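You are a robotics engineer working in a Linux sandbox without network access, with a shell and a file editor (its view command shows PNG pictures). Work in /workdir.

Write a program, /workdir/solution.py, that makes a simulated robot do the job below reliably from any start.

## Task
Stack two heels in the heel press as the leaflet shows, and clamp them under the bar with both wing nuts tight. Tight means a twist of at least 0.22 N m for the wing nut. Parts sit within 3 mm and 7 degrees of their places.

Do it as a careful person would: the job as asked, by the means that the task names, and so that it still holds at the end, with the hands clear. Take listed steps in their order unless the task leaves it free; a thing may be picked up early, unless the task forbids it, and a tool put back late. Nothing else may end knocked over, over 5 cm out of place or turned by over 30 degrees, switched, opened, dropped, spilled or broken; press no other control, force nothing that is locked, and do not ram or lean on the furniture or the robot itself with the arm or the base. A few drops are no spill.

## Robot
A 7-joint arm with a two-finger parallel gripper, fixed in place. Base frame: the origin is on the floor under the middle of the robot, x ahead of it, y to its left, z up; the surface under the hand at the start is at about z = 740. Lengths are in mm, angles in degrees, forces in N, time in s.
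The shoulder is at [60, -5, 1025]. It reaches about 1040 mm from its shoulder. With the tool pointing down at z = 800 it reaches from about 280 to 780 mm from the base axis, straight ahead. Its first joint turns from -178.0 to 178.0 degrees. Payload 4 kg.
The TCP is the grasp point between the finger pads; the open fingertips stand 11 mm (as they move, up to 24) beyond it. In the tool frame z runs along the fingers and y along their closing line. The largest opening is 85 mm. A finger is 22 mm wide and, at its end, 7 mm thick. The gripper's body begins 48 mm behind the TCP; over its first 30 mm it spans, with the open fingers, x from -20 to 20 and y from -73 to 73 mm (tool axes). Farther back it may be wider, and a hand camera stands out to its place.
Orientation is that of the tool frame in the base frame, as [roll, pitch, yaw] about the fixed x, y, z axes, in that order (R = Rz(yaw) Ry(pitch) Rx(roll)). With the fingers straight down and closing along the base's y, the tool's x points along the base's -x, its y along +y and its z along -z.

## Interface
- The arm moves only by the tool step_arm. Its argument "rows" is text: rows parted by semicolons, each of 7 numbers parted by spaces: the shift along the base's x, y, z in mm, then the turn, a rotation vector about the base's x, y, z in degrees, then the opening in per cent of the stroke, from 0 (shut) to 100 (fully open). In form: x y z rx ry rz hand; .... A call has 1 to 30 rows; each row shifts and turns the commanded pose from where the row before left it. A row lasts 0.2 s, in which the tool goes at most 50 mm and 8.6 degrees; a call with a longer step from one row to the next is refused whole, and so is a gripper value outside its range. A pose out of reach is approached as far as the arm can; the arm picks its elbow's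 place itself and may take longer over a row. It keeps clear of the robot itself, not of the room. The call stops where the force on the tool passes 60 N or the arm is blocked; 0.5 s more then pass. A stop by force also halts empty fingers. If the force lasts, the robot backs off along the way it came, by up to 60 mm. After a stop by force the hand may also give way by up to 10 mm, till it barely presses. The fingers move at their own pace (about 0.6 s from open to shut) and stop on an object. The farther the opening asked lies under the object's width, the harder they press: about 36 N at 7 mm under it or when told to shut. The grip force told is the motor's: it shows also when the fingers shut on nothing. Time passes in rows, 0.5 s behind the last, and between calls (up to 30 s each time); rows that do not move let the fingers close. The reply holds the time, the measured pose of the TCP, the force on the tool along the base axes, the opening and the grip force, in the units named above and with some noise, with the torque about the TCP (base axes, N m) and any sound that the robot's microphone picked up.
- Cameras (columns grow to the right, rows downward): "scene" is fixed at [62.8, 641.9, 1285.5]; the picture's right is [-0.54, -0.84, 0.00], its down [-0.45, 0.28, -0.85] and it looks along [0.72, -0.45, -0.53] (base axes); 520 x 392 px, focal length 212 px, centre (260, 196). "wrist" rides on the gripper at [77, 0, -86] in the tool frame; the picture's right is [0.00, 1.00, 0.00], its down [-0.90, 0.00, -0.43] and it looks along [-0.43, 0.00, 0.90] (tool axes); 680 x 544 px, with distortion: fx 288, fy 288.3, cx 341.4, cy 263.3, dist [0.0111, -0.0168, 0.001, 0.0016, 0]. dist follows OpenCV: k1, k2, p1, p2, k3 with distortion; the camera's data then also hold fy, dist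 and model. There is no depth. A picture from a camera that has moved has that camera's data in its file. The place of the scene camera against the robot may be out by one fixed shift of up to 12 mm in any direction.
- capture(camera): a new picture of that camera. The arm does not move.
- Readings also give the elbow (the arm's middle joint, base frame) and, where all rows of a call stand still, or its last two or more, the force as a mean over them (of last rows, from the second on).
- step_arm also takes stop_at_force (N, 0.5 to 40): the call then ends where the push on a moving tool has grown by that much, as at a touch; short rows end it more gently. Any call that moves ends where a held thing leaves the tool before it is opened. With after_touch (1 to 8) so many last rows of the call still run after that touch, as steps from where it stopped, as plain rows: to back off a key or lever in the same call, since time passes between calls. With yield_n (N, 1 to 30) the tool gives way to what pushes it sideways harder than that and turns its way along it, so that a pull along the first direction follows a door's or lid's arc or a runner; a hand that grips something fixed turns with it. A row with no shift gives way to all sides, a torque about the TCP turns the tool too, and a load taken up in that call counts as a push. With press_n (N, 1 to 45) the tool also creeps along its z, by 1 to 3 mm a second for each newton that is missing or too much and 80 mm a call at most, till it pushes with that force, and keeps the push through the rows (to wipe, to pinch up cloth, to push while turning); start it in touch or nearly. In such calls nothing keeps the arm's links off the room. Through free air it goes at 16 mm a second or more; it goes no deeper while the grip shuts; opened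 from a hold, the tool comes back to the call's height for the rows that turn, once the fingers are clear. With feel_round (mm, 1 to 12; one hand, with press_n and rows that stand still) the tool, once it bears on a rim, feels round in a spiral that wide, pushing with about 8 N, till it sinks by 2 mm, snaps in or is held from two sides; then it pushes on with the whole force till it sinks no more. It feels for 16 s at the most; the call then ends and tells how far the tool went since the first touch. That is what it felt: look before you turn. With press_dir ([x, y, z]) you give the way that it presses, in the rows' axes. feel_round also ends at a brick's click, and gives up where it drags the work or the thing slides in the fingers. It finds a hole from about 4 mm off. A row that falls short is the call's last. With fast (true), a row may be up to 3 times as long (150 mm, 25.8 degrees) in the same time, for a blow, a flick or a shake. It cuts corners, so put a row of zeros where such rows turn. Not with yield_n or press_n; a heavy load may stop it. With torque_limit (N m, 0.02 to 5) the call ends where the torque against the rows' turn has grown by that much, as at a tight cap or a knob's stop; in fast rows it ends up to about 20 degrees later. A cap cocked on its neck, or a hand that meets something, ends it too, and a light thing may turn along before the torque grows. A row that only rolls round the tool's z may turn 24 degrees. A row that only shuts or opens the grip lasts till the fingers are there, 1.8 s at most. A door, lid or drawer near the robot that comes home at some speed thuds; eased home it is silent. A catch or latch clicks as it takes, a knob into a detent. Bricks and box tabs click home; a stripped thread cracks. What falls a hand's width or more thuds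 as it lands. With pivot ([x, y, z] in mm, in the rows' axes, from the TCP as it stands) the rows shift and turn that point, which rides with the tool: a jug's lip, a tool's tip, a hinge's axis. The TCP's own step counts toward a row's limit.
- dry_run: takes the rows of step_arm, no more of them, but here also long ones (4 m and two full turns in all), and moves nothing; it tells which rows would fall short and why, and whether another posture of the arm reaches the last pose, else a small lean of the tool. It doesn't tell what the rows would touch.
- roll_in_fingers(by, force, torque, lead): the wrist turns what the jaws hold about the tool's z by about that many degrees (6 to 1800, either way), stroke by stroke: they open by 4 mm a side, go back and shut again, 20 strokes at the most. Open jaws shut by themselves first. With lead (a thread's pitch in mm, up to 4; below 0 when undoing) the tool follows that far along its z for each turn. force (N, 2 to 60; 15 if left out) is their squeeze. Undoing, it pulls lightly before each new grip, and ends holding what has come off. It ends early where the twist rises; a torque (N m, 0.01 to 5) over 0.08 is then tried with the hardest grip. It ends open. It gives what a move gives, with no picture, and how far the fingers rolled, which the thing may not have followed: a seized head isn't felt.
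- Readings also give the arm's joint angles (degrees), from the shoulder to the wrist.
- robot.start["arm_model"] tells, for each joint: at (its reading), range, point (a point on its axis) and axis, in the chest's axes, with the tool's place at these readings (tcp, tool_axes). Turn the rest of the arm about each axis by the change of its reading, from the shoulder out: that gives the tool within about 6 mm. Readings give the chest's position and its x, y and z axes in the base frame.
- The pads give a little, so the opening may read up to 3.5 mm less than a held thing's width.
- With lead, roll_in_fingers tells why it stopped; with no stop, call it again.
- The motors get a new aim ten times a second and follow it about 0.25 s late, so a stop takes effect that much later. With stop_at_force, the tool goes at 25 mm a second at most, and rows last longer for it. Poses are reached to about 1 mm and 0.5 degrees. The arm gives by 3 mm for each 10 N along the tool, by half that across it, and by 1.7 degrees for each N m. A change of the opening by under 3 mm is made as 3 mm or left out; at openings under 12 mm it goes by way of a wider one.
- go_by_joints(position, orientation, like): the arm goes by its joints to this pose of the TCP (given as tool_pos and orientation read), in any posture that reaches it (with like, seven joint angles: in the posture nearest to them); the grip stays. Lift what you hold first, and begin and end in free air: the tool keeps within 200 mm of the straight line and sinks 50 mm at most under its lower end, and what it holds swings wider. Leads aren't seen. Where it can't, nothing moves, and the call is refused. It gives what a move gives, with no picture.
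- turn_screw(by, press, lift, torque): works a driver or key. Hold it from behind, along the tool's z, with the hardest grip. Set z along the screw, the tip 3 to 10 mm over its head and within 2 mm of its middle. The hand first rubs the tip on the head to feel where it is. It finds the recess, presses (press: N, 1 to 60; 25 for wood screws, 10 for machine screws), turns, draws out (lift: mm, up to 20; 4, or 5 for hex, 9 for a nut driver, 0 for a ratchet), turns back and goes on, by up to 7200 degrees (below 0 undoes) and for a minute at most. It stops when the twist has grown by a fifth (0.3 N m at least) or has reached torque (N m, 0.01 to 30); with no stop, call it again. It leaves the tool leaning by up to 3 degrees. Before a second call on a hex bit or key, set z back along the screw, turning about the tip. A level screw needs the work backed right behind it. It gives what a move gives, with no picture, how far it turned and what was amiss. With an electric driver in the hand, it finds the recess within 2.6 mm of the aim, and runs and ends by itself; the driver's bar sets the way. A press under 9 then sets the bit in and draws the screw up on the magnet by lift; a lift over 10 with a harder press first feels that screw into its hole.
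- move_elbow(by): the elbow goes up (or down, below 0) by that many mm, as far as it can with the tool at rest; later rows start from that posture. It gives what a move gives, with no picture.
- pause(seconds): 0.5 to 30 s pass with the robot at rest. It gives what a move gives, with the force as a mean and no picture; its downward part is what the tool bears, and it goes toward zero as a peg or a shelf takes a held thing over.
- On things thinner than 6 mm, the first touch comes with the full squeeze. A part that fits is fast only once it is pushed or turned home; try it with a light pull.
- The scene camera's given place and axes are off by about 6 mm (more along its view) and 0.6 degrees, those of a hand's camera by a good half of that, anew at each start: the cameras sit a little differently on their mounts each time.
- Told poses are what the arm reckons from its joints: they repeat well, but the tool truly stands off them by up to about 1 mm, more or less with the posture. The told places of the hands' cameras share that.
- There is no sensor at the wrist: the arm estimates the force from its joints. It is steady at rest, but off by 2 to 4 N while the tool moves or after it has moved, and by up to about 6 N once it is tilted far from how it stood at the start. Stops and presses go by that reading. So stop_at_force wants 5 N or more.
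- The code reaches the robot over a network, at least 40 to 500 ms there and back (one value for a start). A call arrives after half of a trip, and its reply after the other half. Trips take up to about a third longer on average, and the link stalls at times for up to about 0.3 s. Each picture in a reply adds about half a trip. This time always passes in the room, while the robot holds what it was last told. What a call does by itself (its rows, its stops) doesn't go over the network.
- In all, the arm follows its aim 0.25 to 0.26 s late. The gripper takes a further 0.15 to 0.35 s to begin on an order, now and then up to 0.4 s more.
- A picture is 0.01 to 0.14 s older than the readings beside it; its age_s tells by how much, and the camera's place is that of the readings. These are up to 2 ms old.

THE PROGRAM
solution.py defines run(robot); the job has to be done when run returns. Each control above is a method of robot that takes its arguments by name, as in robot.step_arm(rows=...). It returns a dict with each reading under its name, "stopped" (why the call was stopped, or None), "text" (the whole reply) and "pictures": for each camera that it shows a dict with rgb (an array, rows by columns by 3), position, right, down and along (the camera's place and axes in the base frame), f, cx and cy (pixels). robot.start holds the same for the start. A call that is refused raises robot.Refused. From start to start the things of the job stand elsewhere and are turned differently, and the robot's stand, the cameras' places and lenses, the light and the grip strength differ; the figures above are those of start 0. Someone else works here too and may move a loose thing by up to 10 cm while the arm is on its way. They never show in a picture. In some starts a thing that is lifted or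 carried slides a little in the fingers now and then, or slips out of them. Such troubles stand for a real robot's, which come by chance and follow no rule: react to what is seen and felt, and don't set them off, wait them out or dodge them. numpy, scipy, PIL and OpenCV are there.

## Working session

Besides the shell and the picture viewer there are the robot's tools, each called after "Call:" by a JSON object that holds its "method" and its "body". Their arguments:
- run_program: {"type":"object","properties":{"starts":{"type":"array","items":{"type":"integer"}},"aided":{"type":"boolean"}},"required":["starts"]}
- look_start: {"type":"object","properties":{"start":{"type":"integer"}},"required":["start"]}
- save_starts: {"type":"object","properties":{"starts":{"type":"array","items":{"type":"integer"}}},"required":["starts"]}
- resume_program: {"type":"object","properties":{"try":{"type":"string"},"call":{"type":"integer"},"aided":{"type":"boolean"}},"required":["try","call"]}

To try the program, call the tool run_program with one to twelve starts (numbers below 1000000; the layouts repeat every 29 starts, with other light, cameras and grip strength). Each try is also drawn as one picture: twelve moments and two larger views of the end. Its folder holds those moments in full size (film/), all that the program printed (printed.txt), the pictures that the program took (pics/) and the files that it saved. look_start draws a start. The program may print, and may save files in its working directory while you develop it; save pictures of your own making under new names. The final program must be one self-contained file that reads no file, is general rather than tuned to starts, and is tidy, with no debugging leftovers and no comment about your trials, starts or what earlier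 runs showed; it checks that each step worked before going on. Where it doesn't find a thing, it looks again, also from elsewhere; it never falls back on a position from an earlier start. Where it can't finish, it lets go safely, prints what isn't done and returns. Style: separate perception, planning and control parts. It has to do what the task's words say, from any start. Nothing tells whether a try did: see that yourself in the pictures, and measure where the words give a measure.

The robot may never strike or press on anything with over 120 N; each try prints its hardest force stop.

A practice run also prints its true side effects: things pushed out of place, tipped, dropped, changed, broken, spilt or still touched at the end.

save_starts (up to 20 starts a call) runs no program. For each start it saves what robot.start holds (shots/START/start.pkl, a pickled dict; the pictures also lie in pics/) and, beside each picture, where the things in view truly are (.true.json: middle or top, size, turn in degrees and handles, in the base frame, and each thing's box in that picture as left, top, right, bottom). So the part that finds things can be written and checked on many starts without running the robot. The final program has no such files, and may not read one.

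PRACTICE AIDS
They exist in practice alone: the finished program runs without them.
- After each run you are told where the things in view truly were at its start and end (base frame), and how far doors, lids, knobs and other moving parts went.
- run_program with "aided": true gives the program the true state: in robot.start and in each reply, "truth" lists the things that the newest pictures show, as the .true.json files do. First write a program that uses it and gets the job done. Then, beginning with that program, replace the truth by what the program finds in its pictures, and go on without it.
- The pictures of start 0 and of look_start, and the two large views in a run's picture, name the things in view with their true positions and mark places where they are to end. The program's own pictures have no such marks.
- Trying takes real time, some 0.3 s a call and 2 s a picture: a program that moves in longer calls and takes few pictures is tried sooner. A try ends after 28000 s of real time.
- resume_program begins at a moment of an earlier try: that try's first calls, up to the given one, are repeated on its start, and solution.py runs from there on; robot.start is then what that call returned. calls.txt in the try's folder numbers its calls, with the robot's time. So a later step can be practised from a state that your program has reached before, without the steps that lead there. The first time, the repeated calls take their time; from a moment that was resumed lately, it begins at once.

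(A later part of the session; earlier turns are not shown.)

```bash
cd /workdir; cat src/p0*.py
```

```text
"""Stack two heels in the heel press, lay the bar on them and tighten both wing nuts.

The file has five parts: models, perception, planning, control and the job itself.
Lengths are in mm, angles in degrees; poses are 4 x 4 matrices in the base frame.
"""
import functools
import itertools
from dataclasses import dataclass, replace

import cv2
import numpy as np
from scipy.optimize import least_squares
from scipy.spatial import cKDTree
from scipy.spatial.transform import Rotation


# ======================================================================================
# Models: poses, the hand, the press and the parts
# ======================================================================================

class Trouble(Exception):
    """A step did not work; the message says what was seen or felt."""


def shift(x=0.0, y=0.0, z=0.0):
    pose = np.eye(4)
    pose[:3, 3] = x, y, z
    return pose


def turn(x=0.0, y=0.0, z=0.0):
    """The pose of a rotation vector."""
    pose = np.eye(4)
    pose[:3, :3] = cv2.Rodrigues(np.radians([x, y, z], dtype=float))[0]
    return pose


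def nudge(six):
    """The pose of three shifts and a rotation vector."""
    return shift(*six[:3]) @ turn(*six[3:])


def inverse(pose):
    return np.linalg.inv(pose)


def apply(pose, points):
    return np.asarray(points, float) @ pose[:3, :3].T + pose[:3, 3]


def difference(start, goal):
    """Shift and rotation vector, along the base axes, that lead from one pose to another."""
    rotation = Rotation.from_matrix(goal[:3, :3] @ start[:3, :3].T)
    return np.r_[goal[:3, 3] - start[:3, 3], rotation.as_rotvec(degrees=True)]


def stepped(pose, row):
    """A pose after a shift and a turn along the base axes; the reverse of difference."""
    return shift(*(pose[:3, 3] + row[:3])) @ turn(*row[3:]) @ shift(*-pose[:3, 3]) @ pose


def distance(a, b):
    return float(np.linalg.norm(a[:3, 3] - b[:3, 3]))


def wrap(angle):
    return (angle + 180.0) % 360.0 - 180.0


def yaw_of(pose):
    """The direction of a pose's x axis, judged by its y axis, which stays level under a tilt."""
    return float(np.degrees(np.arctan2(-pose[0, 1], pose[1, 1])))


def slant_of(pose):
    """The angle between a pose's z axis and the vertical."""
    return float(np.degrees(np.arccos(np.clip(pose[2, 2], -1, 1))))


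def level(x, y, z, yaw):
    return shift(x, y, z) @ turn(z=yaw)


def raised(pose, height):
    return shift(z=height) @ pose


def at_height(pose, z):
    return raised(pose, z - pose[2, 3])


def backed(tool, by):
    """A tool pose drawn back from a grip: upward, as far as that goes without moving toward either finger."""
    up = (0, 0, 1) - tool[2, 1] * tool[:3, 1]
    return shift(*(by * up / np.linalg.norm(up))) @ tool


DOWN = turn(x=180)


def tool_pose(point, heading, tilt=0.0):
    """Fingers down, the camera on the side of heading; a tilt swings the fingers to that side."""
    return level(*point, heading) @ turn(y=-tilt) @ DOWN


BENCH_Z = 740.0
SHOULDER = np.array([60.0, 0.0, 1025.0])
STROKE = 85.0


def fingertip_z(opening):
    """How far the fingertips stand beyond the TCP; they swing forward as they shut."""
    return np.sqrt(57.15 ** 2 - (opening / 2 - 4.9) ** 2) - 32.5


@functools.lru_cache(maxsize=None)
def hand_boxes(opening):
    """Boxes (lower and upper corners, tool frame) that enclose the hand; fingers first."""
    y, tip = opening / 2, fingertip_z(opening)
    finger = [((-11, y, tip - 38), (11, y + 7, tip)),
              ((-9, y + 7, tip - 38), (9, y + 12, tip - 7)),
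              ((-14, y + 1, tip - 57), (14, y + 18, tip - 37)),
              ((-14, y + 18, tip - 62), (14, y + 31, tip - 44)),
              ((-20, 0.4 * y + 4, tip - 80), (20, 0.5 * y + 52, tip - 57)),
              ((-20, 30, -92), (20, 71, tip - 80))]
    mirrored = [((lo[0], -hi[1], lo[2]), (hi[0], -lo[1], hi[2])) for lo, hi in finger]
    body = [((-20, -42, -100), (20, 42, -48)),
            ((-42, -42, -330), (42, 42, -100)),
            ((-53, -19, -120), (-20, 19, -82)),
            ((38, -46, -172), (86, 46, -138)),
            ((38, -22, -122), (103, 22, -82))]
    return np.array(finger + mirrored + body, float)


def circle(centre, radius, count):
    """Points on a level circle, and their outward normals."""
    angle = (np.arange(count) + 0.5) * 2 * np.pi / count
    normals = np.c_[np.cos(angle), np.sin(angle), np.zeros(count)]
    return np.add(centre, radius * normals), normals


def along_polygon(corners, spacing):
    """Evenly spaced points on an anticlockwise level polygon, and their outward normals."""
    corners = np.asarray(corners, float)
    sides = np.roll(corners, -1, 0) - corners
    lengths = np.linalg.norm(sides, axis=1)
    ends = np.cumsum(lengths)
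    count = int(ends[-1] / spacing)
    run = (np.arange(count) + 0.5) * ends[-1] / count
    side = np.searchsorted(ends, run)
    ahead = sides[side] / lengths[side, None]
    points = corners[side] + ahead * (run - ends[side] + lengths[side])[:, None]
    return np.c_[points, np.zeros(count)], np.c_[ahead[:, 1], -ahead[:, 0], np.zeros(count)]


def rectangle(half_x, half_y):
    return np.array([(half_x, -half_y), (half_x, half_y), (-half_x, half_y), (-half_x, -half_y)], float)


def heel_outline(width, margin=0.0):
    """A heel's outline about the middle of its two pin holes; x points to its round back."""
    radius, corner = width / 2 + margin, width / 2 - 1.5 + margin
    angle = np.radians(np.linspace(-90, 90, 37))
    back = np.c_[width / 2 - 19 + radius * np.cos(angle), radius * np.sin(angle)]
    across = np.linspace(1, -1, 13)
    return np.r_[back, np.c_[-18 - margin - 2 * across ** 2, corner * across]]


# The press, about the middle of its plate's top; x points away from its lettering.
PLATE = rectangle(54, 134)
PLATE_HEIGHT = 16.0
SCREWS = [(x, y, 0.5) for x in (-43, 43) for y in (-124, 124)]
HEEL_PLACES = (46.0, -46.0)
PIN_HOLES = (10.0, -10.0)
PIN_HEIGHT = 40.7
STUD_X, STUD_PLACES, STUD_HEIGHT = 3.0, (108.0, -108.0), 63.3
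LEAD = 1.25
CAUGHT_DEPTH = 3.0  # How far a nut sits down its stud once the thread has caught.

# The leaflet is a tent card: half its width, half its depth and its height.
LEAFLET = (210.0, 96.5, 265.0)

# Picture channels. A model edge names the one that falls from its inside to its outside;
# the last two stand for a step either way in brightness or in warmth.
BRIGHT, WARM, DARK, ANY_LIGHT, ANY_WARMTH = range(5)


@dataclass
class Edges:
    """Points on a thing's edges; seen from the camera, the inside lies left of each tangent."""
    points: np.ndarray
    tangents: np.ndarray
    channels: np.ndarray
    weights: np.ndarray

    @staticmethod
    def flat(points, normals, channels, weight=1.0):
        ones = np.ones(len(points))
        return Edges(points, np.cross((0, 0, 1), normals), (channels * ones).astype(int), weight * ones)

    @staticmethod
    def join(*groups):
        return Edges(*(np.concatenate(columns) for columns in zip(*(vars(group).values() for group in groups))))

    def only(self, chosen):
        return Edges(*(column[chosen] for column in vars(self).values()))


def press_edges(_eye):
    """The screws' sockets and both sides of the printed heel outlines."""
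    groups = [Edges.flat(*circle(screw, 1.9, 12), DARK, 2.0) for screw in SCREWS]
    for y in HEEL_PLACES:
        points, normals = along_polygon(heel_outline(58, 1.9) + (0, y), 5.0)
        groups.append(Edges.flat(points + 0.9 * normals, normals, BRIGHT, 0.3))
        groups.append(Edges.flat(points - 0.9 * normals, normals, DARK, 0.3))
    return Edges.join(*groups)


def leaflet_edges(_eye):
    """The foot and the sides of the leaflet's front face, about the middle of its foot."""
    half, depth, height = LEAFLET
    slope = np.hypot(depth, height)
    points, normals = along_polygon(rectangle(slope / 2, half) + (slope / 2, 0), 12.0)
    face = turn(y=-np.degrees(np.arctan2(height, depth)))
    edges = Edges.flat(points, normals, BRIGHT).only(points[:, 0] < 0.7 * slope)
    return Edges(apply(face, edges.points), apply(face, edges.tangents), edges.channels, edges.weights)


@dataclass
class Pinch:
    """A place on a part for the pads: the middle between them, the turn of their line from y, and their gap.

    With doubt, it holds less surely; only some pinches leave the fingers room in the press.
    A roll of a quarter turn lays their line along the part's z.
    """
    point: tuple
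    yaw: float
    width: float
    doubt: float = 0.0
    fits_press: bool = False
    tilts: tuple = (0, 15, -15, 25, -25, 35, 45)
    roll: float = 0.0

    @property
    def jaws(self):
        return level(*self.point, self.yaw) @ turn(x=self.roll)


class Slab:
    """A flat part; its frame lies in its underside.

    Its hull is points on its rims; the shell adds some on its top, and the body lies inside.
    """

    def __init__(self, name, colour, outline, thickness, holes, hole_radius, pinches):
        self.name, self.colour, self.outline, self.thickness = name, colour, outline, thickness
        self.holes, self.hole_radius, self.pinches = holes, hole_radius, pinches
        self.rim, self.normals = along_polygon(outline, 5.0 if colour == "metal" else 2.5)
        self.middle = np.r_[(outline.min(0) + outline.max(0)) / 2, thickness / 2]
        self.rests = [np.eye(4)]
        self.hull = np.r_[self.rim, self.rim + (0, 0, thickness)]
        self.shell = np.concatenate([self.hull] + [(self.rim - inset * self.normals)[::2] + (0, 0, thickness) for inset in (7, 14)])
        self.flip = shift(z=thickness) @ turn(x=180)
        self.fallen_pinches = pinches + [Pinch(tuple(self.middle), 0, thickness, 1, roll=roll) for roll in (90, -90)]
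        rim, normals = along_polygon(outline, len(self.rim) / (6 if colour == "metal" else 10))
        self.corners = Edges.join(*(Edges.flat(rim + (0, 0, z), normals, ANY_LIGHT) for z in (0, thickness)))
        self.body = np.concatenate([rim - inset * normals + (0, 0, z) for inset, z in
                                    ((2, 1), (2, thickness - 1), (11, thickness / 2))])

    def faces(self):
        """Point sets whose pictures make up the part's patch of colour."""
        return [np.c_[self.outline, np.full(len(self.outline), self.thickness)]]

    def edges(self, eye):
        top = self.rim + (0, 0, self.thickness)
        wall = ((eye - top) * self.normals).sum(1) * self.thickness / max(eye[2], 30.0)
        if self.colour == "black":
            rim = Edges.flat(np.where(wall[:, None] > 0, self.rim, top), self.normals, DARK, np.where(wall > 0, 0.6, 1))
        elif self.colour == "metal":
            rim = Edges.flat(top, self.normals, ANY_LIGHT)
        else:
            rim = Edges.flat(top, self.normals, np.where(wall > 1, BRIGHT, WARM), np.where(abs(wall) < 1, 0.5, 1))
        return Edges.join(rim, *(Edges.flat(*circle((0, y, self.thickness), self.hole_radius, 16), DARK, 2.0)
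                                 for y in self.holes))

    def edges_askew(self, eye):
        """Edges for any attitude and background: those of the face toward the eye, and the far rim where the wall shows."""
        near = self.thickness * (eye[2] > self.thickness / 2)
        wall = ((eye - self.rim) * self.normals).sum(1) > 0.12 * abs(eye[2])
        outer = ANY_LIGHT if self.colour in ("black", "metal") else ANY_WARMTH
        holes = self.holes if abs(eye[2]) > 0.5 * np.linalg.norm(eye) else ()
        return Edges.join(
            Edges.flat(self.rim + (0, 0, near), self.normals, np.where(wall, ANY_LIGHT, outer), np.where(wall, 0.3, 1)),
            Edges.flat(self.rim + (0, 0, self.thickness - near), self.normals, outer).only(wall),
            *(Edges.flat(*circle((0, y, near), self.hole_radius, 16), ANY_LIGHT, 1.5) for y in holes))


class WingNut:
    """Its frame lies in its foot, with z along the thread and y along the wings."""
    name, colour = "wing nut", "brass"
    RADIUS, LENGTH, SPAN, TIP_Z = 8.5, 12.0, 42.0, 15.5
    WING = [(7.0, 3.0), (11.0, 3.3), (20.9, 12.5), (21.0, 18.5), (19.2, 21.4), (16.0, 22.0), (12.2, 21.3), (7.0, 11.0)]
    middle = np.array([0, 0, 11.0])
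    LYING, UPRIGHT = shift(z=RADIUS) @ turn(y=90), np.eye(4)
    ON_WINGS = shift(z=13.9) @ turn(y=125)
    rests = [LYING, LYING @ turn(z=19), LYING @ turn(z=-19), ON_WINGS, UPRIGHT]
    pinches = [Pinch((0, 0, TIP_Z), 0, SPAN, 0, True), Pinch((0, 0, TIP_Z), 180, SPAN, 0, True)]
    lying_pinches = [Pinch((0, 0, z), yaw, 42.0, 2, tilts=(0,)) for z in (10, 21) for yaw in (0, 180)]
    lying_pinches += [Pinch((0, 0, 10), 0, 20.0, 4, tilts=(0, 12, 24, 32, -12, -24), roll=roll) for roll in (90, -90)]
    fallen_pinches = pinches + lying_pinches[-2:] + [Pinch((0, 0, 7), yaw, 2 * 8.5, 1) for yaw in (90, -90)]

    def __init__(self):
        hub = np.concatenate([circle((0, 0, z), self.RADIUS, 24)[0] for z in (0, self.LENGTH)])
        wing = np.array([(x, y, z) for x in (-1.6, 1.6) for y, z in self.WING])
        self.pieces = [hub, wing, wing * (1, -1, 1)]
        self.hull = self.shell = np.concatenate(self.pieces)
        self.body = np.concatenate([0.82 * each[::2] + 0.18 * each.mean(0) for each in (hub, wing, wing[::-1], -wing * (1, 1, -1),
                                                                                        -wing[::-1] * (1, 1, -1))])
        self.edges_askew = self.edges

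    def faces(self):
        return [piece[cv2.convexHull(piece[:, axes].astype(np.float32), returnPoints=False).ravel()]
                for piece in self.pieces for axes in ([0, 1], [1, 2], [0, 2])]

    def silhouette(self, eye):
        facing = np.linalg.inv(Rotation.align_vectors([eye - self.middle], [(0, 0, 1)])[0].as_matrix())

        def flatten(points):
            local = (points - eye) @ facing.T
            return (local[:, :2] * 100 / -local[:, 2:]).astype(np.float32)

        rings = [piece[cv2.convexHull(flatten(piece), returnPoints=False).ravel()] for piece in self.pieces]
        points, tangents = [], []
        for ring in rings:
            others = [flatten(other) for other in rings if other is not ring]
            for a, b in zip(ring, np.roll(ring, -1, 0)):
                count = int(np.linalg.norm(np.diff(flatten(np.array([a, b])), axis=0)) * np.linalg.norm(eye) / 150 + 0.6)
                along = a + np.outer((np.arange(count) + 0.5) / max(count, 1), b - a)
                for point, flat in zip(along, flatten(along).tolist()):
                    if all(cv2.pointPolygonTest(other, flat, True) < -0.3 for other in others):
                        points.append(point)
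                        tangents.append((b - a) / np.linalg.norm(b - a))
        return Edges(np.array(points), np.array(tangents), np.full(len(points), WARM), np.ones(len(points)))

    def edges(self, eye):
        """The silhouette, and the rim and the bore of that end of the hub which faces the eye."""
        centre = np.array([0, 0, self.LENGTH * (eye[2] > 0)])
        toward = (eye - centre) / np.linalg.norm(eye - centre)
        rim, normals = circle(centre, self.RADIUS, 36)
        inner = (normals @ toward > 0.25) & (np.abs(rim[:, 0]) > 3) & (abs(toward[2]) > 0.15)
        bore = Edges.flat(*circle(centre, 4.0, 16), ANY_LIGHT).only(slice(16 * (abs(toward[2]) > 0.6)))
        return Edges.join(self.silhouette(eye), Edges.flat(rim, normals, ANY_LIGHT).only(inner), bore)


def heel_layer(name, colour, width, thickness, holes):
    """Between the press's studs the fingers have room only at a heel's breast and back, not at its sides."""
    radius, z = width / 2, thickness - 2.5
    pinches = [Pinch((radius - 19.5, 0, z), yaw, width + 1, 0, True) for yaw in (90, -90)]
    pinches += [Pinch((radius - 23, 0, z), yaw, width) for yaw in (0, 180)]
    for side in (1, -1):
        corner = np.array([-radius - 1, side * (radius - 1.5)])
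        length = np.linalg.norm(corner)
        middle = (radius - 19, 0) + corner * (length - radius) / (2 * length)
        across = np.degrees(np.arctan2(corner[1], corner[0]))
        pinches += [Pinch((*middle, z), across + yaw, length + radius, 3) for yaw in (90, -90)]
    return Slab(name, colour, heel_outline(width), thickness, holes, 2.5, pinches)


LIFTS = [heel_layer(f"{size} heel lift", colour, width, 9.0, PIN_HOLES)
         for size, colour, width in (("largest", "brown", 58), ("large", "tan", 54),
                                     ("medium", "brown", 50), ("small", "tan", 46))]
TIP = heel_layer("rubber heel tip", "black", 44, 8.0, ())
BAR = Slab("press bar", "metal", rectangle(14, 124), 12.0, STUD_PLACES, 4.8,
           [Pinch((0, side * y, 8), side * 90, 28, abs(y - 13) / 6, y > 0)
            for y in (13, 28, -5, -25) for side in (1, -1)])
NUT = WingNut()
LAYERS = LIFTS + [TIP]
KINDS = LAYERS + [BAR, NUT]

# The leaflet's steps: each part, and whether it goes on the left (0) or the right (1) of the press.
STEPS = [(kind, side) for kind in KINDS for side in ((0,) if kind is BAR else (0, 1))]


@dataclass(eq=False)
class Part:
    kind: object
    pose: np.ndarray
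    askew: bool = False  # It does not rest on the bench in a plain way.
    flipped: bool = False  # A heel tip whose ribs face away from its z axis.

    @property
    def middle(self):
        return apply(self.pose, self.kind.middle)

    @property
    def lying(self):
        return self.kind is NUT and slant_of(self.pose) > 45

    @property
    def wrong_way_up(self):
        return self.lying or self.flipped

    def lean(self, pose):
        """By how much the part would be off the right way up in a pose; only the nut and the tip have a top."""
        slant = slant_of(pose)
        return 180 - slant if self.flipped or (slant > 90 and self.kind not in (NUT, TIP)) else slant
```

```bash
cd /workdir; cat src/p1*.py
```

```text
# ======================================================================================
# Perception
# ======================================================================================

def hidden_by_hand(eye, points, opening, margin):
    """Which points the hand hides from an eye, all in the tool frame."""
    boxes = hand_boxes(round(opening))[:-1]
    rays = (points - eye)[:, None, :]
    rays = np.where(np.abs(rays) < 1e-9, 1e-9, rays)
    a, b = (boxes[:, 0] - margin - eye) / rays, (boxes[:, 1] + margin - eye) / rays
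    enter, leave = np.minimum(a, b).max(2), np.maximum(a, b).min(2)
    return ((enter < leave) & (enter < 1) & (leave > 0)).any(1)


def told_camera(picture):
    pose = shift(*picture["position"])
    pose[:3, :3] = Rotation.from_matrix(np.array([picture["right"], picture["down"], picture["along"]]).T).as_matrix()
    return pose


class View:
    """A picture of the wrist camera, with the camera's pose and the hand's state."""

    def __init__(self, picture, tool, opening, mount):
        self.told, self.tool, self.opening = told_camera(picture), tool, opening
        self.focal = np.array([picture["f"], picture.get("fy", picture["f"])])
        self.centre = np.array([picture["cx"], picture["cy"]])
        self.distortion = picture.get("dist", np.zeros(5))
        self.rgb = np.asarray(picture["rgb"], np.float32)
        self.remount(mount)
        self.free = self._free_pixels()
        gains = self._balance()
        self.rgb = np.minimum(self.rgb * gains, 255 * gains.min())
        red, green, blue = np.moveaxis(cv2.GaussianBlur(self.rgb, (0, 0), 0.7), -1, 0)
        light = (red + green + blue) / 3
        self.channels = np.dstack([light, 2 * (red - blue), -light])

    def remount(self, mount):
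        """Set the camera's error on its mount: a pose in the camera's told frame."""
        self.camera = self.told @ mount
        self.eye = self.camera[:3, 3]

    def _free_pixels(self):
        rows, columns = self.rgb.shape[:2]
        u, v = np.meshgrid(np.arange(2, columns, 4), np.arange(2, rows, 4))
        rays = np.c_[(np.c_[u.ravel(), v.ravel()] - self.centre) / self.focal, np.ones(u.size)]
        camera = inverse(self.tool) @ self.camera
        hidden = hidden_by_hand(camera[:3, 3], apply(camera, 400 * rays), self.opening, 3.0)
        free = (~hidden).reshape(u.shape).astype(np.uint8)
        return cv2.resize(free, (columns, rows), interpolation=cv2.INTER_NEAREST)

    def _balance(self):
        """Gains that make the bench, the commonest greyish surface, a neutral grey of 1."""
        pixels = self.rgb[self.free > 0][::7] + 1
        spread = np.log(pixels.max(1) / pixels.min(1))
        greyish = pixels[(spread < 0.3) & (pixels.mean(1) > 0.8 * np.median(pixels.mean(1)))]
        return (1 / np.median(greyish if len(greyish) > 200 else pixels, axis=0)).astype(np.float32)

    def project(self, points):
        local = (np.asarray(points, float) - self.eye) @ self.camera[:3, :3]
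        depth = np.maximum(local[..., 2], 1e-3)
        x, y = np.clip(local[..., 0] / depth, -1.7, 1.7), np.clip(local[..., 1] / depth, -1.7, 1.7)
        k1, k2, p1, p2, k3 = self.distortion
        r2 = x * x + y * y
        gain = 1 + np.minimum(r2, 2.9) * (k1 + np.minimum(r2, 2.9) * (k2 + np.minimum(r2, 2.9) * k3))
        bent = [x * gain + 2 * p1 * x * y + p2 * (r2 + 2 * x * x), y * gain + p1 * (r2 + 2 * y * y) + 2 * p2 * x * y]
        return np.stack(bent, -1) * self.focal + self.centre

    def sees(self, points, margin=1.0):
        """Which points lie in the picture and are not behind the hand."""
        u, v = self.project(points).T
        inside = (u > 4) & (v > 4) & (u < self.rgb.shape[1] - 5) & (v < self.rgb.shape[0] - 5)
        back = inverse(self.tool)
        return inside & ~hidden_by_hand(apply(back, self.eye), apply(back, points), self.opening, margin)


class Sheet:
    """A view redrawn to scale on a plane: columns run along the plane's x, rows along its y."""

    def __init__(self, view, plane, half_x, half_y, step):
        self.plane, self.step, self.eye = plane, step, view.eye
        x, y = np.meshgrid(np.arange(-half_x, half_x + step / 2, step), np.arange(-half_y, half_y + step / 2, step))
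        self.corner = np.array([x[0, 0], y[0, 0]])
        self.points = apply(plane, np.stack([x, y, 0 * x], -1))
        pixels = view.project(self.points).astype(np.float32)
        self.rgb = cv2.remap(view.rgb, pixels, None, cv2.INTER_LINEAR, borderMode=cv2.BORDER_REPLICATE)
        self.seen = cv2.remap(view.free, pixels, None, cv2.INTER_NEAREST) > 0

    def pixels(self, points):
        """The columns and rows at which points in space appear on a level sheet that is square with the base."""
        rays = points - self.eye.astype(points.dtype)
        scale = float(self.plane[2, 3] - self.eye[2]) / self.step / rays[..., 2:]
        return rays[..., :2] * scale + ((self.eye[:2] - self.points[0, 0, :2]) / self.step).astype(points.dtype)

    def pose_at(self, column, row, yaw=0.0):
        return self.plane @ level(*(self.corner + self.step * np.array([column, row])), 0, yaw)


def plate_candidates(view):
    """Poses of green patches that may be the press, those most like its plate first."""
    sheet = Sheet(view, shift(*view.eye[:2], BENCH_Z + PLATE_HEIGHT), 600, 600, 2.5)
    red, green, blue = np.moveaxis(cv2.GaussianBlur(sheet.rgb, (0, 0), 1.0) + 0.02, -1, 0)
    found = []
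    for tint in (1.05, 1.1, 1.18):
        mask = ((green > tint * red) & (green > 0.98 * blue) & (green > 0.2) & sheet.seen).astype(np.uint8)
        mask = cv2.morphologyEx(mask, cv2.MORPH_CLOSE, np.ones((5, 5)))
        mask = cv2.morphologyEx(mask, cv2.MORPH_OPEN, np.ones((3, 3)))
        for contour in cv2.findContours(mask, cv2.RETR_EXTERNAL, cv2.CHAIN_APPROX_SIMPLE)[0]:
            if cv2.contourArea(contour) * sheet.step ** 2 > 3000:
                centre, sides, angle = cv2.minAreaRect(contour)
                unlike = np.abs(np.sort(sides) * sheet.step - 2 * PLATE[1]).sum()
                found.append((unlike, sheet.pose_at(*centre, angle + 90 * (sides[0] > sides[1]))))
    return [pose for _, pose in sorted(found, key=lambda item: item[0])]


@dataclass
class Fit:
    """A model's pose, and the share of its visible edges that the picture bears out."""
    pose: np.ndarray
    support: float
    seen: float


def trace_edges(view, pose, edges, reach):
    """Search across the edges' pictures for the steps that they cause.

    Returns the visible edges, the steps' pixels, the directions of search and which steps were found.
    """
    edges = edges.only(view.sees(apply(pose, edges.points)))
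    if len(edges.points) < 6:
        return edges.only(slice(0)), np.zeros((0, 2)), np.zeros((0, 2)), np.zeros(0, bool)
    pixels = view.project(apply(pose, edges.points))
    ahead = view.project(apply(pose, edges.points + 0.2 * edges.tangents)) - pixels
    ahead /= np.linalg.norm(ahead, axis=1, keepdims=True) + 1e-9
    across = np.c_[-ahead[:, 1], ahead[:, 0]]
    reach = max(1.6, reach * view.focal[0] / np.linalg.norm(apply(pose, edges.points.mean(0)) - view.eye))
    offsets = np.arange(-np.ceil(2 * reach) - 3, np.ceil(2 * reach) + 4) / 2
    lines = pixels[:, None] + offsets[:, None] * across[:, None]
    profiles = sum(cv2.remap(view.channels, (lines + side * ahead[:, None]).astype(np.float32), None, cv2.INTER_CUBIC)
                   for side in (-0.8, 0, 0.8)) / 3
    rows = np.arange(len(pixels))
    profiles = profiles[rows, :, edges.channels % 3]
    fall = profiles[:, :-4] + profiles[:, 1:-3] - profiles[:, 3:-1] - profiles[:, 4:]
    fall = np.where(edges.channels[:, None] >= ANY_LIGHT, np.abs(fall), fall)
    before, at, after = fall[:, :-2], fall[:, 1:-1], fall[:, 2:]
    peaks = np.where((at >= before) & (at > after) & (at > 0.07), np.sqrt(np.abs(at)), 0)
    best = (peaks * np.exp(-0.5 * (offsets[3:-3] / reach) ** 2)).argmax(1)
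    before, at, after = before[rows, best], at[rows, best], after[rows, best]
    fine = np.clip(0.25 * (after - before) / np.maximum(2 * at - before - after, 1e-6), -0.25, 0.25)
    return edges, pixels + (offsets[3:-3][best] + fine)[:, None] * across, across, peaks[rows, best] > 0


def misfit(view, pose, trace):
    """How many pixels each model edge lies from its step in the picture."""
    edges, pixels, across, found = trace
    return ((view.project(apply(pose, edges.points)) - pixels) * across).sum(1) * found


def softened(errors, weights, scale):
    """Residuals whose squares grow only slowly beyond the scale, so that false steps count little."""
    return np.sign(errors) * np.sqrt(weights * np.log1p((errors / scale) ** 2)) * scale / 0.5


def fit_model(views, model, pose, spread, reaches=(4, 2.5, 1.5, 1), pivot=None):
    """Fit a model's edges to some pictures. The spread tells how far the pose may shift and turn, about a pivot."""
    pivot = shift(*pose[:3, 3]) if pivot is None else pivot
    spread, local = np.array(spread, float), inverse(pivot) @ pose
    change = np.zeros(6)
    for reach in reaches:
        models = [model(apply(inverse(pose), view.eye)) for view in views]
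        traces = [trace_edges(view, pose, edges, reach) for view, edges in zip(views, models)]

        def residuals(change):
            trial = pivot @ nudge(change * spread) @ local
            return np.concatenate([softened(misfit(view, trial, trace), trace[0].weights, 0.3 + 0.3 * reach)
                                   for view, trace in zip(views, traces)] + [change])

        change = least_squares(residuals, change, max_nfev=12, xtol=1e-4).x
        pose = pivot @ nudge(change * spread) @ local
    weights = np.concatenate([trace[0].weights for trace in traces])
    borne = np.concatenate([trace[3] & (np.abs(misfit(view, pose, trace)) < 1) for view, trace in zip(views, traces)])
    return Fit(pose, float(weights @ borne / (weights.sum() + 1e-9)), len(weights) / sum(len(each.points) for each in models))


def fit_press(view, guess):
    """The press's pose from a rough one, whichever way round it stands."""
    fits = [fit_model([view], press_edges, guess @ level(x, y, 0, yaw), (10, 10, 4, 0.3, 0.3, 3), (6, 4, 2.5, 1.5))
            for yaw in (0, 180) for x, y in ((0, 0), (-7, 0), (7, 0), (0, 7), (0, -7))]
    best = max(fits, key=lambda fit: fit.support * min(1, 2 * fit.seen))
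    return Fit(level(*best.pose[:3, 3], yaw_of(best.pose)), best.support, best.seen)


def calibrate(views, press):
    """Solve for the camera's error on its mount and the press's pose, from views in different directions."""
    fits = [fit_press_near(view, press) for view in views]
    good = [(view, fit) for view, fit in zip(views, fits) if fit.support > 0.6 and fit.seen > 0.5]
    if len(good) < 4:
        raise Trouble("the press was not seen well enough to calibrate the camera")
    traces = [trace_edges(view, fit.pose, press_edges(None), 1) for view, fit in good]
    spread = np.array([4, 4, 4, 0.5, 0.5, 0.5, 20, 20, 1, 5])

    def unpack(change):
        change = change * spread
        return nudge(change[:6]), level(*(press[:2, 3] + change[6:8]), BENCH_Z + PLATE_HEIGHT + change[8],
                                        yaw_of(press) + change[9])

    def residuals(change):
        mount, pose = unpack(change)
        errors = []
        for (view, _), trace in zip(good, traces):
            view.remount(mount)
            errors.append(softened(misfit(view, pose, trace), trace[0].weights / 20, 1.0))
        return np.concatenate(errors + [change])

    return unpack(least_squares(residuals, np.zeros(10)).x)


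def fit_press_near(view, press):
    fits = [fit_model([view], press_edges, press @ shift(x, y), (6, 6, 4, 0.6, 0.6, 1), (5, 3, 2, 1.5, 1))
            for x, y in ((0, 0), (-4, -4), (4, 4), (-4, 4), (4, -4))]
    return max(fits, key=lambda fit: fit.support)


def find_leaflet(views, press):
    """The pose of the middle of the leaflet's foot: a long, straight step from the bench up to white."""
    best, guess = 0.0, None
    for yaw in np.arange(-45, 46, 1.5):
        plane = at_height(press, BENCH_Z) @ level(200, 0, 0, yaw)
        total, count = 0, 0
        for view in views:
            sheet = Sheet(view, plane, 150, 510, 3.0)
            light = sheet.rgb.min(2)
            ratio = np.minimum(light[:, 6:], light[:, 4:-2]) / (np.maximum(light[:, :-6], light[:, 2:-4]) + 0.05)
            seen = sheet.seen[:, 6:] & sheet.seen[:, :-6]
            total, count = total + np.clip(5 * (ratio - 1), 0, 1) * seen, count + seen
        step = (total / np.maximum(count, 1)).astype(np.float32)
        length = int(2 * LEAFLET[0] / sheet.step)
        score = cv2.blur(step, (1, length)) * 1.8 - cv2.blur(step, (1, length + 40)) * 0.8 * (length + 40) / length
        row, column = np.unravel_index(score.argmax(), score.shape)
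        if score[row, column] > best:
            best, guess = score[row, column], sheet.pose_at(column + 3, row)
    if best < 0.4:
        return None
    fits = [fit_model([view], leaflet_edges, guess, (5, 20, 0.01, 0.01, 0.01, 1), (25, 12, 6, 3)) for view in views]
    return max(fits, key=lambda fit: fit.support * fit.seen).pose


def colour_mask(sheet, colour):
    """The sheet's pixels that have a part's colour."""
    red, green, blue = np.moveaxis(cv2.GaussianBlur(sheet.rgb, (0, 0), 0.7) + 0.01, -1, 0)
    light = (red + green + blue) / 3
    ruddy, golden = (red - green) / (red + green), (green - blue) / (green + blue)
    size = int(55 / sheet.step) | 1
    around = cv2.blur(cv2.morphologyEx(light, cv2.MORPH_CLOSE, np.ones((size, size))), (9, 9))
    return sheet.seen & {
        "brown": (ruddy > 0.12) & (golden < 0.2) & (golden > 0.02) & (light < 0.95),
        "tan": (ruddy > -0.02) & (ruddy < 0.15) & (golden > 0.08) & (golden < 0.25) & (light > 0.6 * around),
        "brass": (golden > 0.21) & (ruddy > -0.03) | (golden > 0.06) & (np.abs(ruddy) < 0.04) & (light > 1.15),
        "black": (light < 0.62 * around) & (np.abs(ruddy) < 0.07) & (np.abs(golden) < 0.1) & (light > 0.1),
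        "metal": (np.abs(ruddy) < 0.04) & (np.abs(golden) < 0.06) & (light > 0.55),
    }[colour]


def blobs(sheet, mask):
    """The area and the middle of each patch in a mask, the largest first."""
    mask = cv2.morphologyEx(mask.astype(np.uint8), cv2.MORPH_OPEN, np.ones((3, 3)))
    _, _, stats, centres = cv2.connectedComponentsWithStats(mask)
    areas = stats[1:, cv2.CC_STAT_AREA] * sheet.step ** 2
    return [(areas[index], sheet.pose_at(*centres[1 + index])[:3, 3]) for index in np.argsort(-areas)]


def patch_of(kind, pose, eye, height, step, half):
    """A picture of a part's patch of colour on the level plane at a height, centred under its middle."""
    patch = np.zeros((2 * half + 1,) * 2, np.uint8)
    for face in kind.faces():
        rays = apply(pose, face) - eye
        points = eye[:2] + rays[:, :2] * (height - eye[2]) / rays[:, 2:] - apply(pose, kind.middle)[:2]
        cv2.fillPoly(patch, [np.round((points / step + half) * 16).astype(np.int32)], 1, shift=4)
    return patch


def resting(kind, rest, point, yaw, floor):
    """The pose of a part that rests on the floor in a given way, with its middle over a point."""
    return level(point[0], point[1], floor, yaw) @ shift(*-apply(rest, kind.middle)[:2]) @ rest


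def match_patches(view, kind, near, floor):
    """Poses near a point at which a part's shape covers its colour, and little of it lies around."""
    step, half, height = 1.25, 32, floor + 9
    sheet = Sheet(view, shift(near[0], near[1], height), 85, 85, step)
    mask = colour_mask(sheet, kind.colour).astype(np.float32)
    guesses = []
    for rest in kind.rests:
        best, angle = -1.0, 0.0
        for yaw in range(0, 360, 8):
            patch = patch_of(kind, resting(kind, rest, near, yaw, floor), view.eye, height, step, half)
            ring = cv2.dilate(patch, np.ones((7, 7))) - patch
            score = cv2.filter2D(mask, -1, np.float32(patch / patch.sum() - ring / ring.sum()),
                                 borderType=cv2.BORDER_CONSTANT)
            best, angle = np.maximum(best, score), np.where(score > best, yaw, angle)
        peaks = (best >= cv2.dilate(np.float32(best), np.ones((25, 25))) - 1e-6) & (best > 0.45)
        for row, column in zip(*np.nonzero(peaks)):
            point = sheet.points[row, column]
            guesses.append((best[row, column], resting(kind, rest, point, angle[row, column], floor)))
    return guesses


def bar_guesses(sheet):
    """Poses of the bar at pairs of dark spots that lie as far apart as its holes."""
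    light = np.log(sheet.rgb.mean(2) + 0.1)
    size = int(18 / sheet.step) | 1
    depth = cv2.GaussianBlur(cv2.morphologyEx(light, cv2.MORPH_BLACKHAT, np.ones((size, size))), (0, 0), 2.5 / sheet.step)
    spots = (depth >= cv2.dilate(depth, np.ones((size, size)))) & (depth > 0.3) & sheet.seen
    around = cv2.morphologyEx(sheet.rgb.min(2), cv2.MORPH_CLOSE, np.ones((size, size)))
    for a, b in itertools.combinations(sheet.points[spots & (around > 0.6)], 2):
        if abs(np.linalg.norm(a - b) - 2 * STUD_PLACES[0]) < 6:
            yield level(*(a + b)[:2] / 2, a[2] - BAR.thickness, np.degrees(np.arctan2(*(a - b)[1::-1])) + 90)


def fit_resting(view, part):
    """The pose of a part that rests about where it is thought to; a lying nut may have rolled."""
    kind, pivot = part.kind, level(*part.middle, yaw_of(part.pose))
    spread = (5, 5, 0.6, 8, 3, 10) if part.lying else (5, 5, 0.3, 0.1, 0.1, 10)
    best = None
    for yaw in (0,) if kind is BAR else (0, 18, -18):
        fit = fit_model([view], kind.edges, pivot @ turn(z=yaw) @ inverse(pivot) @ part.pose, spread, pivot=pivot)
        if best is None or fit.support > best.support:
            best = fit
        if not 0.35 < best.support < 0.85:
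            break
    return best


def fit_stacked(view, part):
    """The pose of a flat part in the press, where things of any colour may lie beneath it."""
    def outline(eye):
        edges = part.kind.edges(eye).only(slice(len(part.kind.rim)))
        edges.channels[edges.channels == WARM] = ANY_WARMTH
        return edges

    return fit_model([view], outline, part.pose, (2, 2, 0.3, 0.1, 0.1, 3), (3, 2, 1.5, 1))


def rate_guess(view, part, match):
    """Fit a part from a guess whose patch of colour matches to some degree; returns its merit and its pose.

    From above, a nut on its wings looks like one on its side, which is the commoner rest.
    """
    fit = fit_resting(view, part)
    sound = fit.support > (0.58 if part.kind is NUT else 0.68) and fit.seen > 0.75 and match + fit.support > 1.3
    return sound * (match + fit.support - 0.17 * (slant_of(fit.pose) > 110)), Part(part.kind, fit.pose)


def find_again(view, part, floor):
    """The present pose of a part that should be about where it was, or None; a nut may rest in another way."""
    if part.kind is not NUT:
        fit = fit_resting(view, part)
        return fit.pose if fit.support > 0.65 else None
    guesses = [(match, Part(NUT, pose)) for match, pose in match_patches(view, NUT, part.middle, floor)]
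    rated = [rate_guess(view, guess, match) for match, guess in guesses if np.linalg.norm(guess.middle - part.middle) < 20]
    merit, found = max(rated, key=lambda item: item[0], default=(0, None))
    return found.pose if merit else None


def find_parts(view, kinds, allowed, floor):
    """The loose parts of some kinds that a view shows, the best first; allowed tells where to look for them."""
    span = 1.3 * (view.eye[2] - floor)
    sheet = Sheet(view, shift(*view.eye[:2], floor + 9), span, span, span / 330)
    candidates = []
    for colour in sorted({kind.colour for kind in kinds} - {"metal"}):
        for area, near in blobs(sheet, colour_mask(sheet, colour)):
            if (60 < area < 1500 if colour == "brass" else 900 < area < 9000) and allowed(near):
                candidates += [(score, Part(kind, guess)) for kind in kinds if kind.colour == colour
                               for score, guess in match_patches(view, kind, near, floor)]
    if BAR in kinds:
        sheet = Sheet(view, raised(sheet.plane, 3), span, span, sheet.step)
        candidates += [(0.8, Part(BAR, guess)) for guess in bar_guesses(sheet)
                       if all(allowed(end) for end in apply(guess, [(0, y, 12) for y in STUD_PLACES]))]
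    rated = [rate_guess(view, part, match) for match, part in candidates if allowed(part.middle)]
    found = []
    for merit, part in sorted(rated, key=lambda item: -item[0]):
        if merit and all(np.linalg.norm(part.middle - other.middle) > 18 for other in found):
            found.append(part)
    return found


def fit_held(view, kind, expected, pinch):
    """The pose of a part in the fingers. Rubber is squashed; if the part has slid, a freer fit is borne out better."""
    pivot = shift(*(apply(expected, pinch.point) - view.tool[:3, 3])) @ view.tool
    squash = pinch.jaws @ np.diag([1, min(1, view.opening / pinch.width) if kind is TIP else 1, 1, 1]) @ inverse(pinch.jaws)
    firm = (2, 1, 0.5, 0.2, 0.3, 2) if kind is NUT else (2, 1, 0.5, 0.4, 1.5, 2)
    best = fit_model([view], kind.edges, expected @ squash, firm, pivot=pivot)
    for slide in (0, -5):
        fit = fit_model([view], kind.edges, raised(expected @ squash, slide), (4, 1, 3, 1, 6, 3), pivot=raised(pivot, slide))
        if fit.support > best.support + 0.07:
            best = fit
    return Fit(best.pose @ inverse(squash), best.support, best.seen)


def unexplained(sheet, colour, known):
    """The sheet's pixels of a colour; they count little where a known part of that colour is to be seen."""
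    covered = np.zeros(sheet.seen.shape, np.uint8)
    for part in sorted(known, key=lambda part: part.middle[2]):
        outline = cv2.convexHull(sheet.pixels(apply(part.pose, part.kind.hull)).round().astype(np.int32))
        cv2.fillConvexPoly(covered, outline, int(part.kind.colour == colour))
    return np.float32(colour_mask(sheet, colour) * (1 - 0.6 * cv2.dilate(covered, np.ones((5, 5)))))


class Clues:
    """What one view tells of a fallen part: where its colour is, and where steps run in each of eight directions."""

    def __init__(self, view, kind, plane, half, known):
        self.kind, self.sheet = kind, Sheet(view, plane, half, half, 1.25)
        self.colour = cv2.GaussianBlur(unexplained(self.sheet, kind.colour, known), (0, 0), 1.0)
        self.sheet.seen[[0, -1]] = self.sheet.seen[:, [0, -1]] = False
        rgb = cv2.GaussianBlur(np.sqrt(self.sheet.rgb), (0, 0), 0.8)
        gx, gy = (cv2.Sobel(rgb, -1, *order, scale=1 / 8) for order in ((1, 0), (0, 1)))
        steps = []
        for angle in (np.arange(8) + 0.5) * np.pi / 8:
            across, along = (np.linalg.norm(gx * float(np.sin(a)) - gy * float(np.cos(a)), axis=2) for a in (angle, angle + np.pi / 2))
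            steps.append(np.clip((across - 1.5 * along) / 0.04, 0, 1))
        self.steps = {spread: np.array([cv2.GaussianBlur(cv2.dilate(step, np.ones((spread, spread))), (0, 0), spread / 3)
                                        for step in steps]) for spread in (7, 3)}

    def _cells(self, points):
        columns, rows = np.moveaxis((self.sheet.pixels(points) + 0.5).astype(np.int32).clip(0, len(self.colour) - 1), -1, 0)
        return rows, columns

    def tally(self, body, corners, tangents, spread):
        """For many poses: how many of their inner points are seen and have the colour; how many edge points, and lie on steps."""
        cells = self._cells(body)
        counts = [self.sheet.seen[cells].mean(1), self.colour[cells].mean(1)]
        if self.kind is NUT:
            return np.array(counts + counts)
        ahead = self.sheet.pixels(corners + tangents) - self.sheet.pixels(corners)
        direction = np.floor(np.arctan2(ahead[..., 1], ahead[..., 0]) * (8 / np.pi)).astype(np.int32) % 8
        cells = self._cells(corners)
        seen = self.sheet.seen[cells]
        return np.array(counts + [seen.mean(1), (self.steps[spread][(direction, *cells)] * seen).mean(1)])


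def fallen_guesses(views, kind, near, known, floor):
    """Poses near a point, in any attitude, that match all views; the best first.

    Many poses are drawn at random; the most promising ones then climb by ever smaller random changes.
    """
    reach = 110 if kind is BAR else 35
    clues = [Clues(view, kind, shift(near[0], near[1], floor + 20), reach + (150 if kind is BAR else 70), known) for view in views]
    rng = np.random.default_rng(0)
    edges = TIP.corners if kind is NUT else kind.corners
    local = [np.float32(points) for points in (kind.body - kind.middle, edges.points - kind.middle, edges.tangents)]

    def rate(middles, turns, spread):
        body, corners, tangents = (points @ np.float32(turns.as_matrix()).transpose(0, 2, 1) for points in local)
        body, corners = (points + np.float32(middles)[:, None] for points in (body, corners))
        seen, coloured, traced, stepped = sum(clue.tally(body, corners, tangents, spread) for clue in clues)
        sunk = (floor - body[..., 2].min(1)).clip(0)
        clash = (8 - mismatch(middles, [part.middle for part in known] + [(0, 0, 0)])).clip(0)
        return coloured / np.maximum(seen, 1.5) * (0.3 + stepped / np.maximum(traced, 1.5)) / 1.3 - sunk / 30 - clash / 8

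    count = 60000 if kind is BAR else 15000
    middles = np.r_[near[:2], floor] + np.c_[rng.uniform(-reach, reach, (count, 2)), 4 + rng.exponential(18, count).clip(0, 75)]
    leans = rng.normal(size=(count, 2)) * rng.choice([5, 20, 60], (count, 1)) * (1, 1)
    if kind is BAR:
        leans[:, 0] = rng.normal(0, 6, count)
    turns = Rotation.from_euler("yxz", np.c_[leans[:, ::-1], rng.uniform(0, 360, count)], degrees=True)
    best = np.argsort(-rate(middles, turns, 7))[:60]
    middles, turns = middles[best], turns[best]
    brood = 30
    for size in np.geomspace(1, 0.08, 14):
        parents = np.repeat(np.arange(len(middles)), brood)
        change = size * rng.normal(size=(len(parents), 6)) * (np.arange(len(parents)) % brood > 0)[:, None]
        change *= ((4, 20, 5, 4, 30, 4) if kind is BAR else (5, 5, 5, 20, 20, 25)) * (rng.random(change.shape) < 0.6)
        middles = middles[parents] + turns[parents].apply(change[:, :3])
        turns = turns[parents] * Rotation.from_rotvec(change[:, 3:], degrees=True)
        scores = rate(middles, turns, 7 if size > 0.4 else 3).reshape(-1, brood)
        best = scores.argmax(1) + brood * np.arange(len(scores))
        middles, turns = middles[best], turns[best]
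    return [(scores.max(1)[index], shift(*middles[index]) @ turn(*turns[index].as_rotvec(degrees=True)) @ shift(*-kind.middle))
            for index in np.argsort(-scores.max(1))]


def fit_fallen(views, kind, near, known, floor):
    """The merit and the pose of a part of a kind that lies near a point in any attitude; the merit may be 0."""
    tried, found = [], [(0.0, None)]
    for score, guess in fallen_guesses(views, kind, near, known, floor):
        points = apply(guess, kind.hull)
        if len(tried) < 4 and score > 0.4 and all(mismatch(points, other).mean() > 1.5 for other in tried):
            tried.append(points)
            fit = fit_model(views, kind.edges_askew, guess, (4, 4, 4, 10, 10, 10), (3, 2, 1.5, 1), guess @ shift(*kind.middle))
            if fit.support > 0.55 and fit.seen > 0.3:
                found.append((fit.support + score, fit.pose))
    return max(found, key=lambda item: item[0])


def mismatch(points, others):
    return cKDTree(others).query(points)[0]


def is_flipped(view, part):
    """Whether a heel tip has its ribs away from its z axis: the other face shows two dark holes."""
    above = apply(inverse(part.pose), view.eye)[2] > TIP.thickness / 2
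    line = Sheet(view, part.pose @ shift(z=TIP.thickness * above), 1, 17, 1.0).rgb.mean((1, 2))
    return above == (max(line[16 + int(y):19 + int(y)].mean() for y in PIN_HOLES) < 0.86 * np.median(line))


def find_fallen(views, kinds, near, known, floor):
    """The part of one of some kinds that close views show near a point, or None."""
    _, pose, kind = max(((*fit_fallen(views, kind, near, known, floor), kind) for kind in kinds), key=lambda item: item[0])
    if pose is None:
        return None
    part = Part(kind, pose if kind is NUT or pose[2, 2] > 0 else pose @ kind.flip, askew=True)
    points = apply(part.pose, kind.hull)
    view = max(views, key=lambda each: each.sees(points).mean() + abs(apply(inverse(part.pose), each.eye)[2]) / 1000)
    rest = find_again(view, Part(kind, resting(kind, np.eye(4), part.middle, yaw_of(part.pose), floor)), floor)
    if rest is not None and mismatch(points, apply(rest, kind.hull)).max() < 3.5:
        part = Part(kind, rest)
    part.flipped = kind is TIP and is_flipped(view, part)
    return part


def stains(view, colour, known, floor):
    """Points at which a view shows a patch of a colour that no known part accounts for, the largest first."""
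    span = 1.3 * (view.eye[2] - floor)
    sheet = Sheet(view, shift(*view.eye[:2], floor + 20), span, span, span / 330)
    least, most = {"brass": (40, 1500), "metal": (0, 0)}.get(colour, (200, 9000))
    return [point for area, point in blobs(sheet, unexplained(sheet, colour, known) > 0.7) if least < area < most]
```

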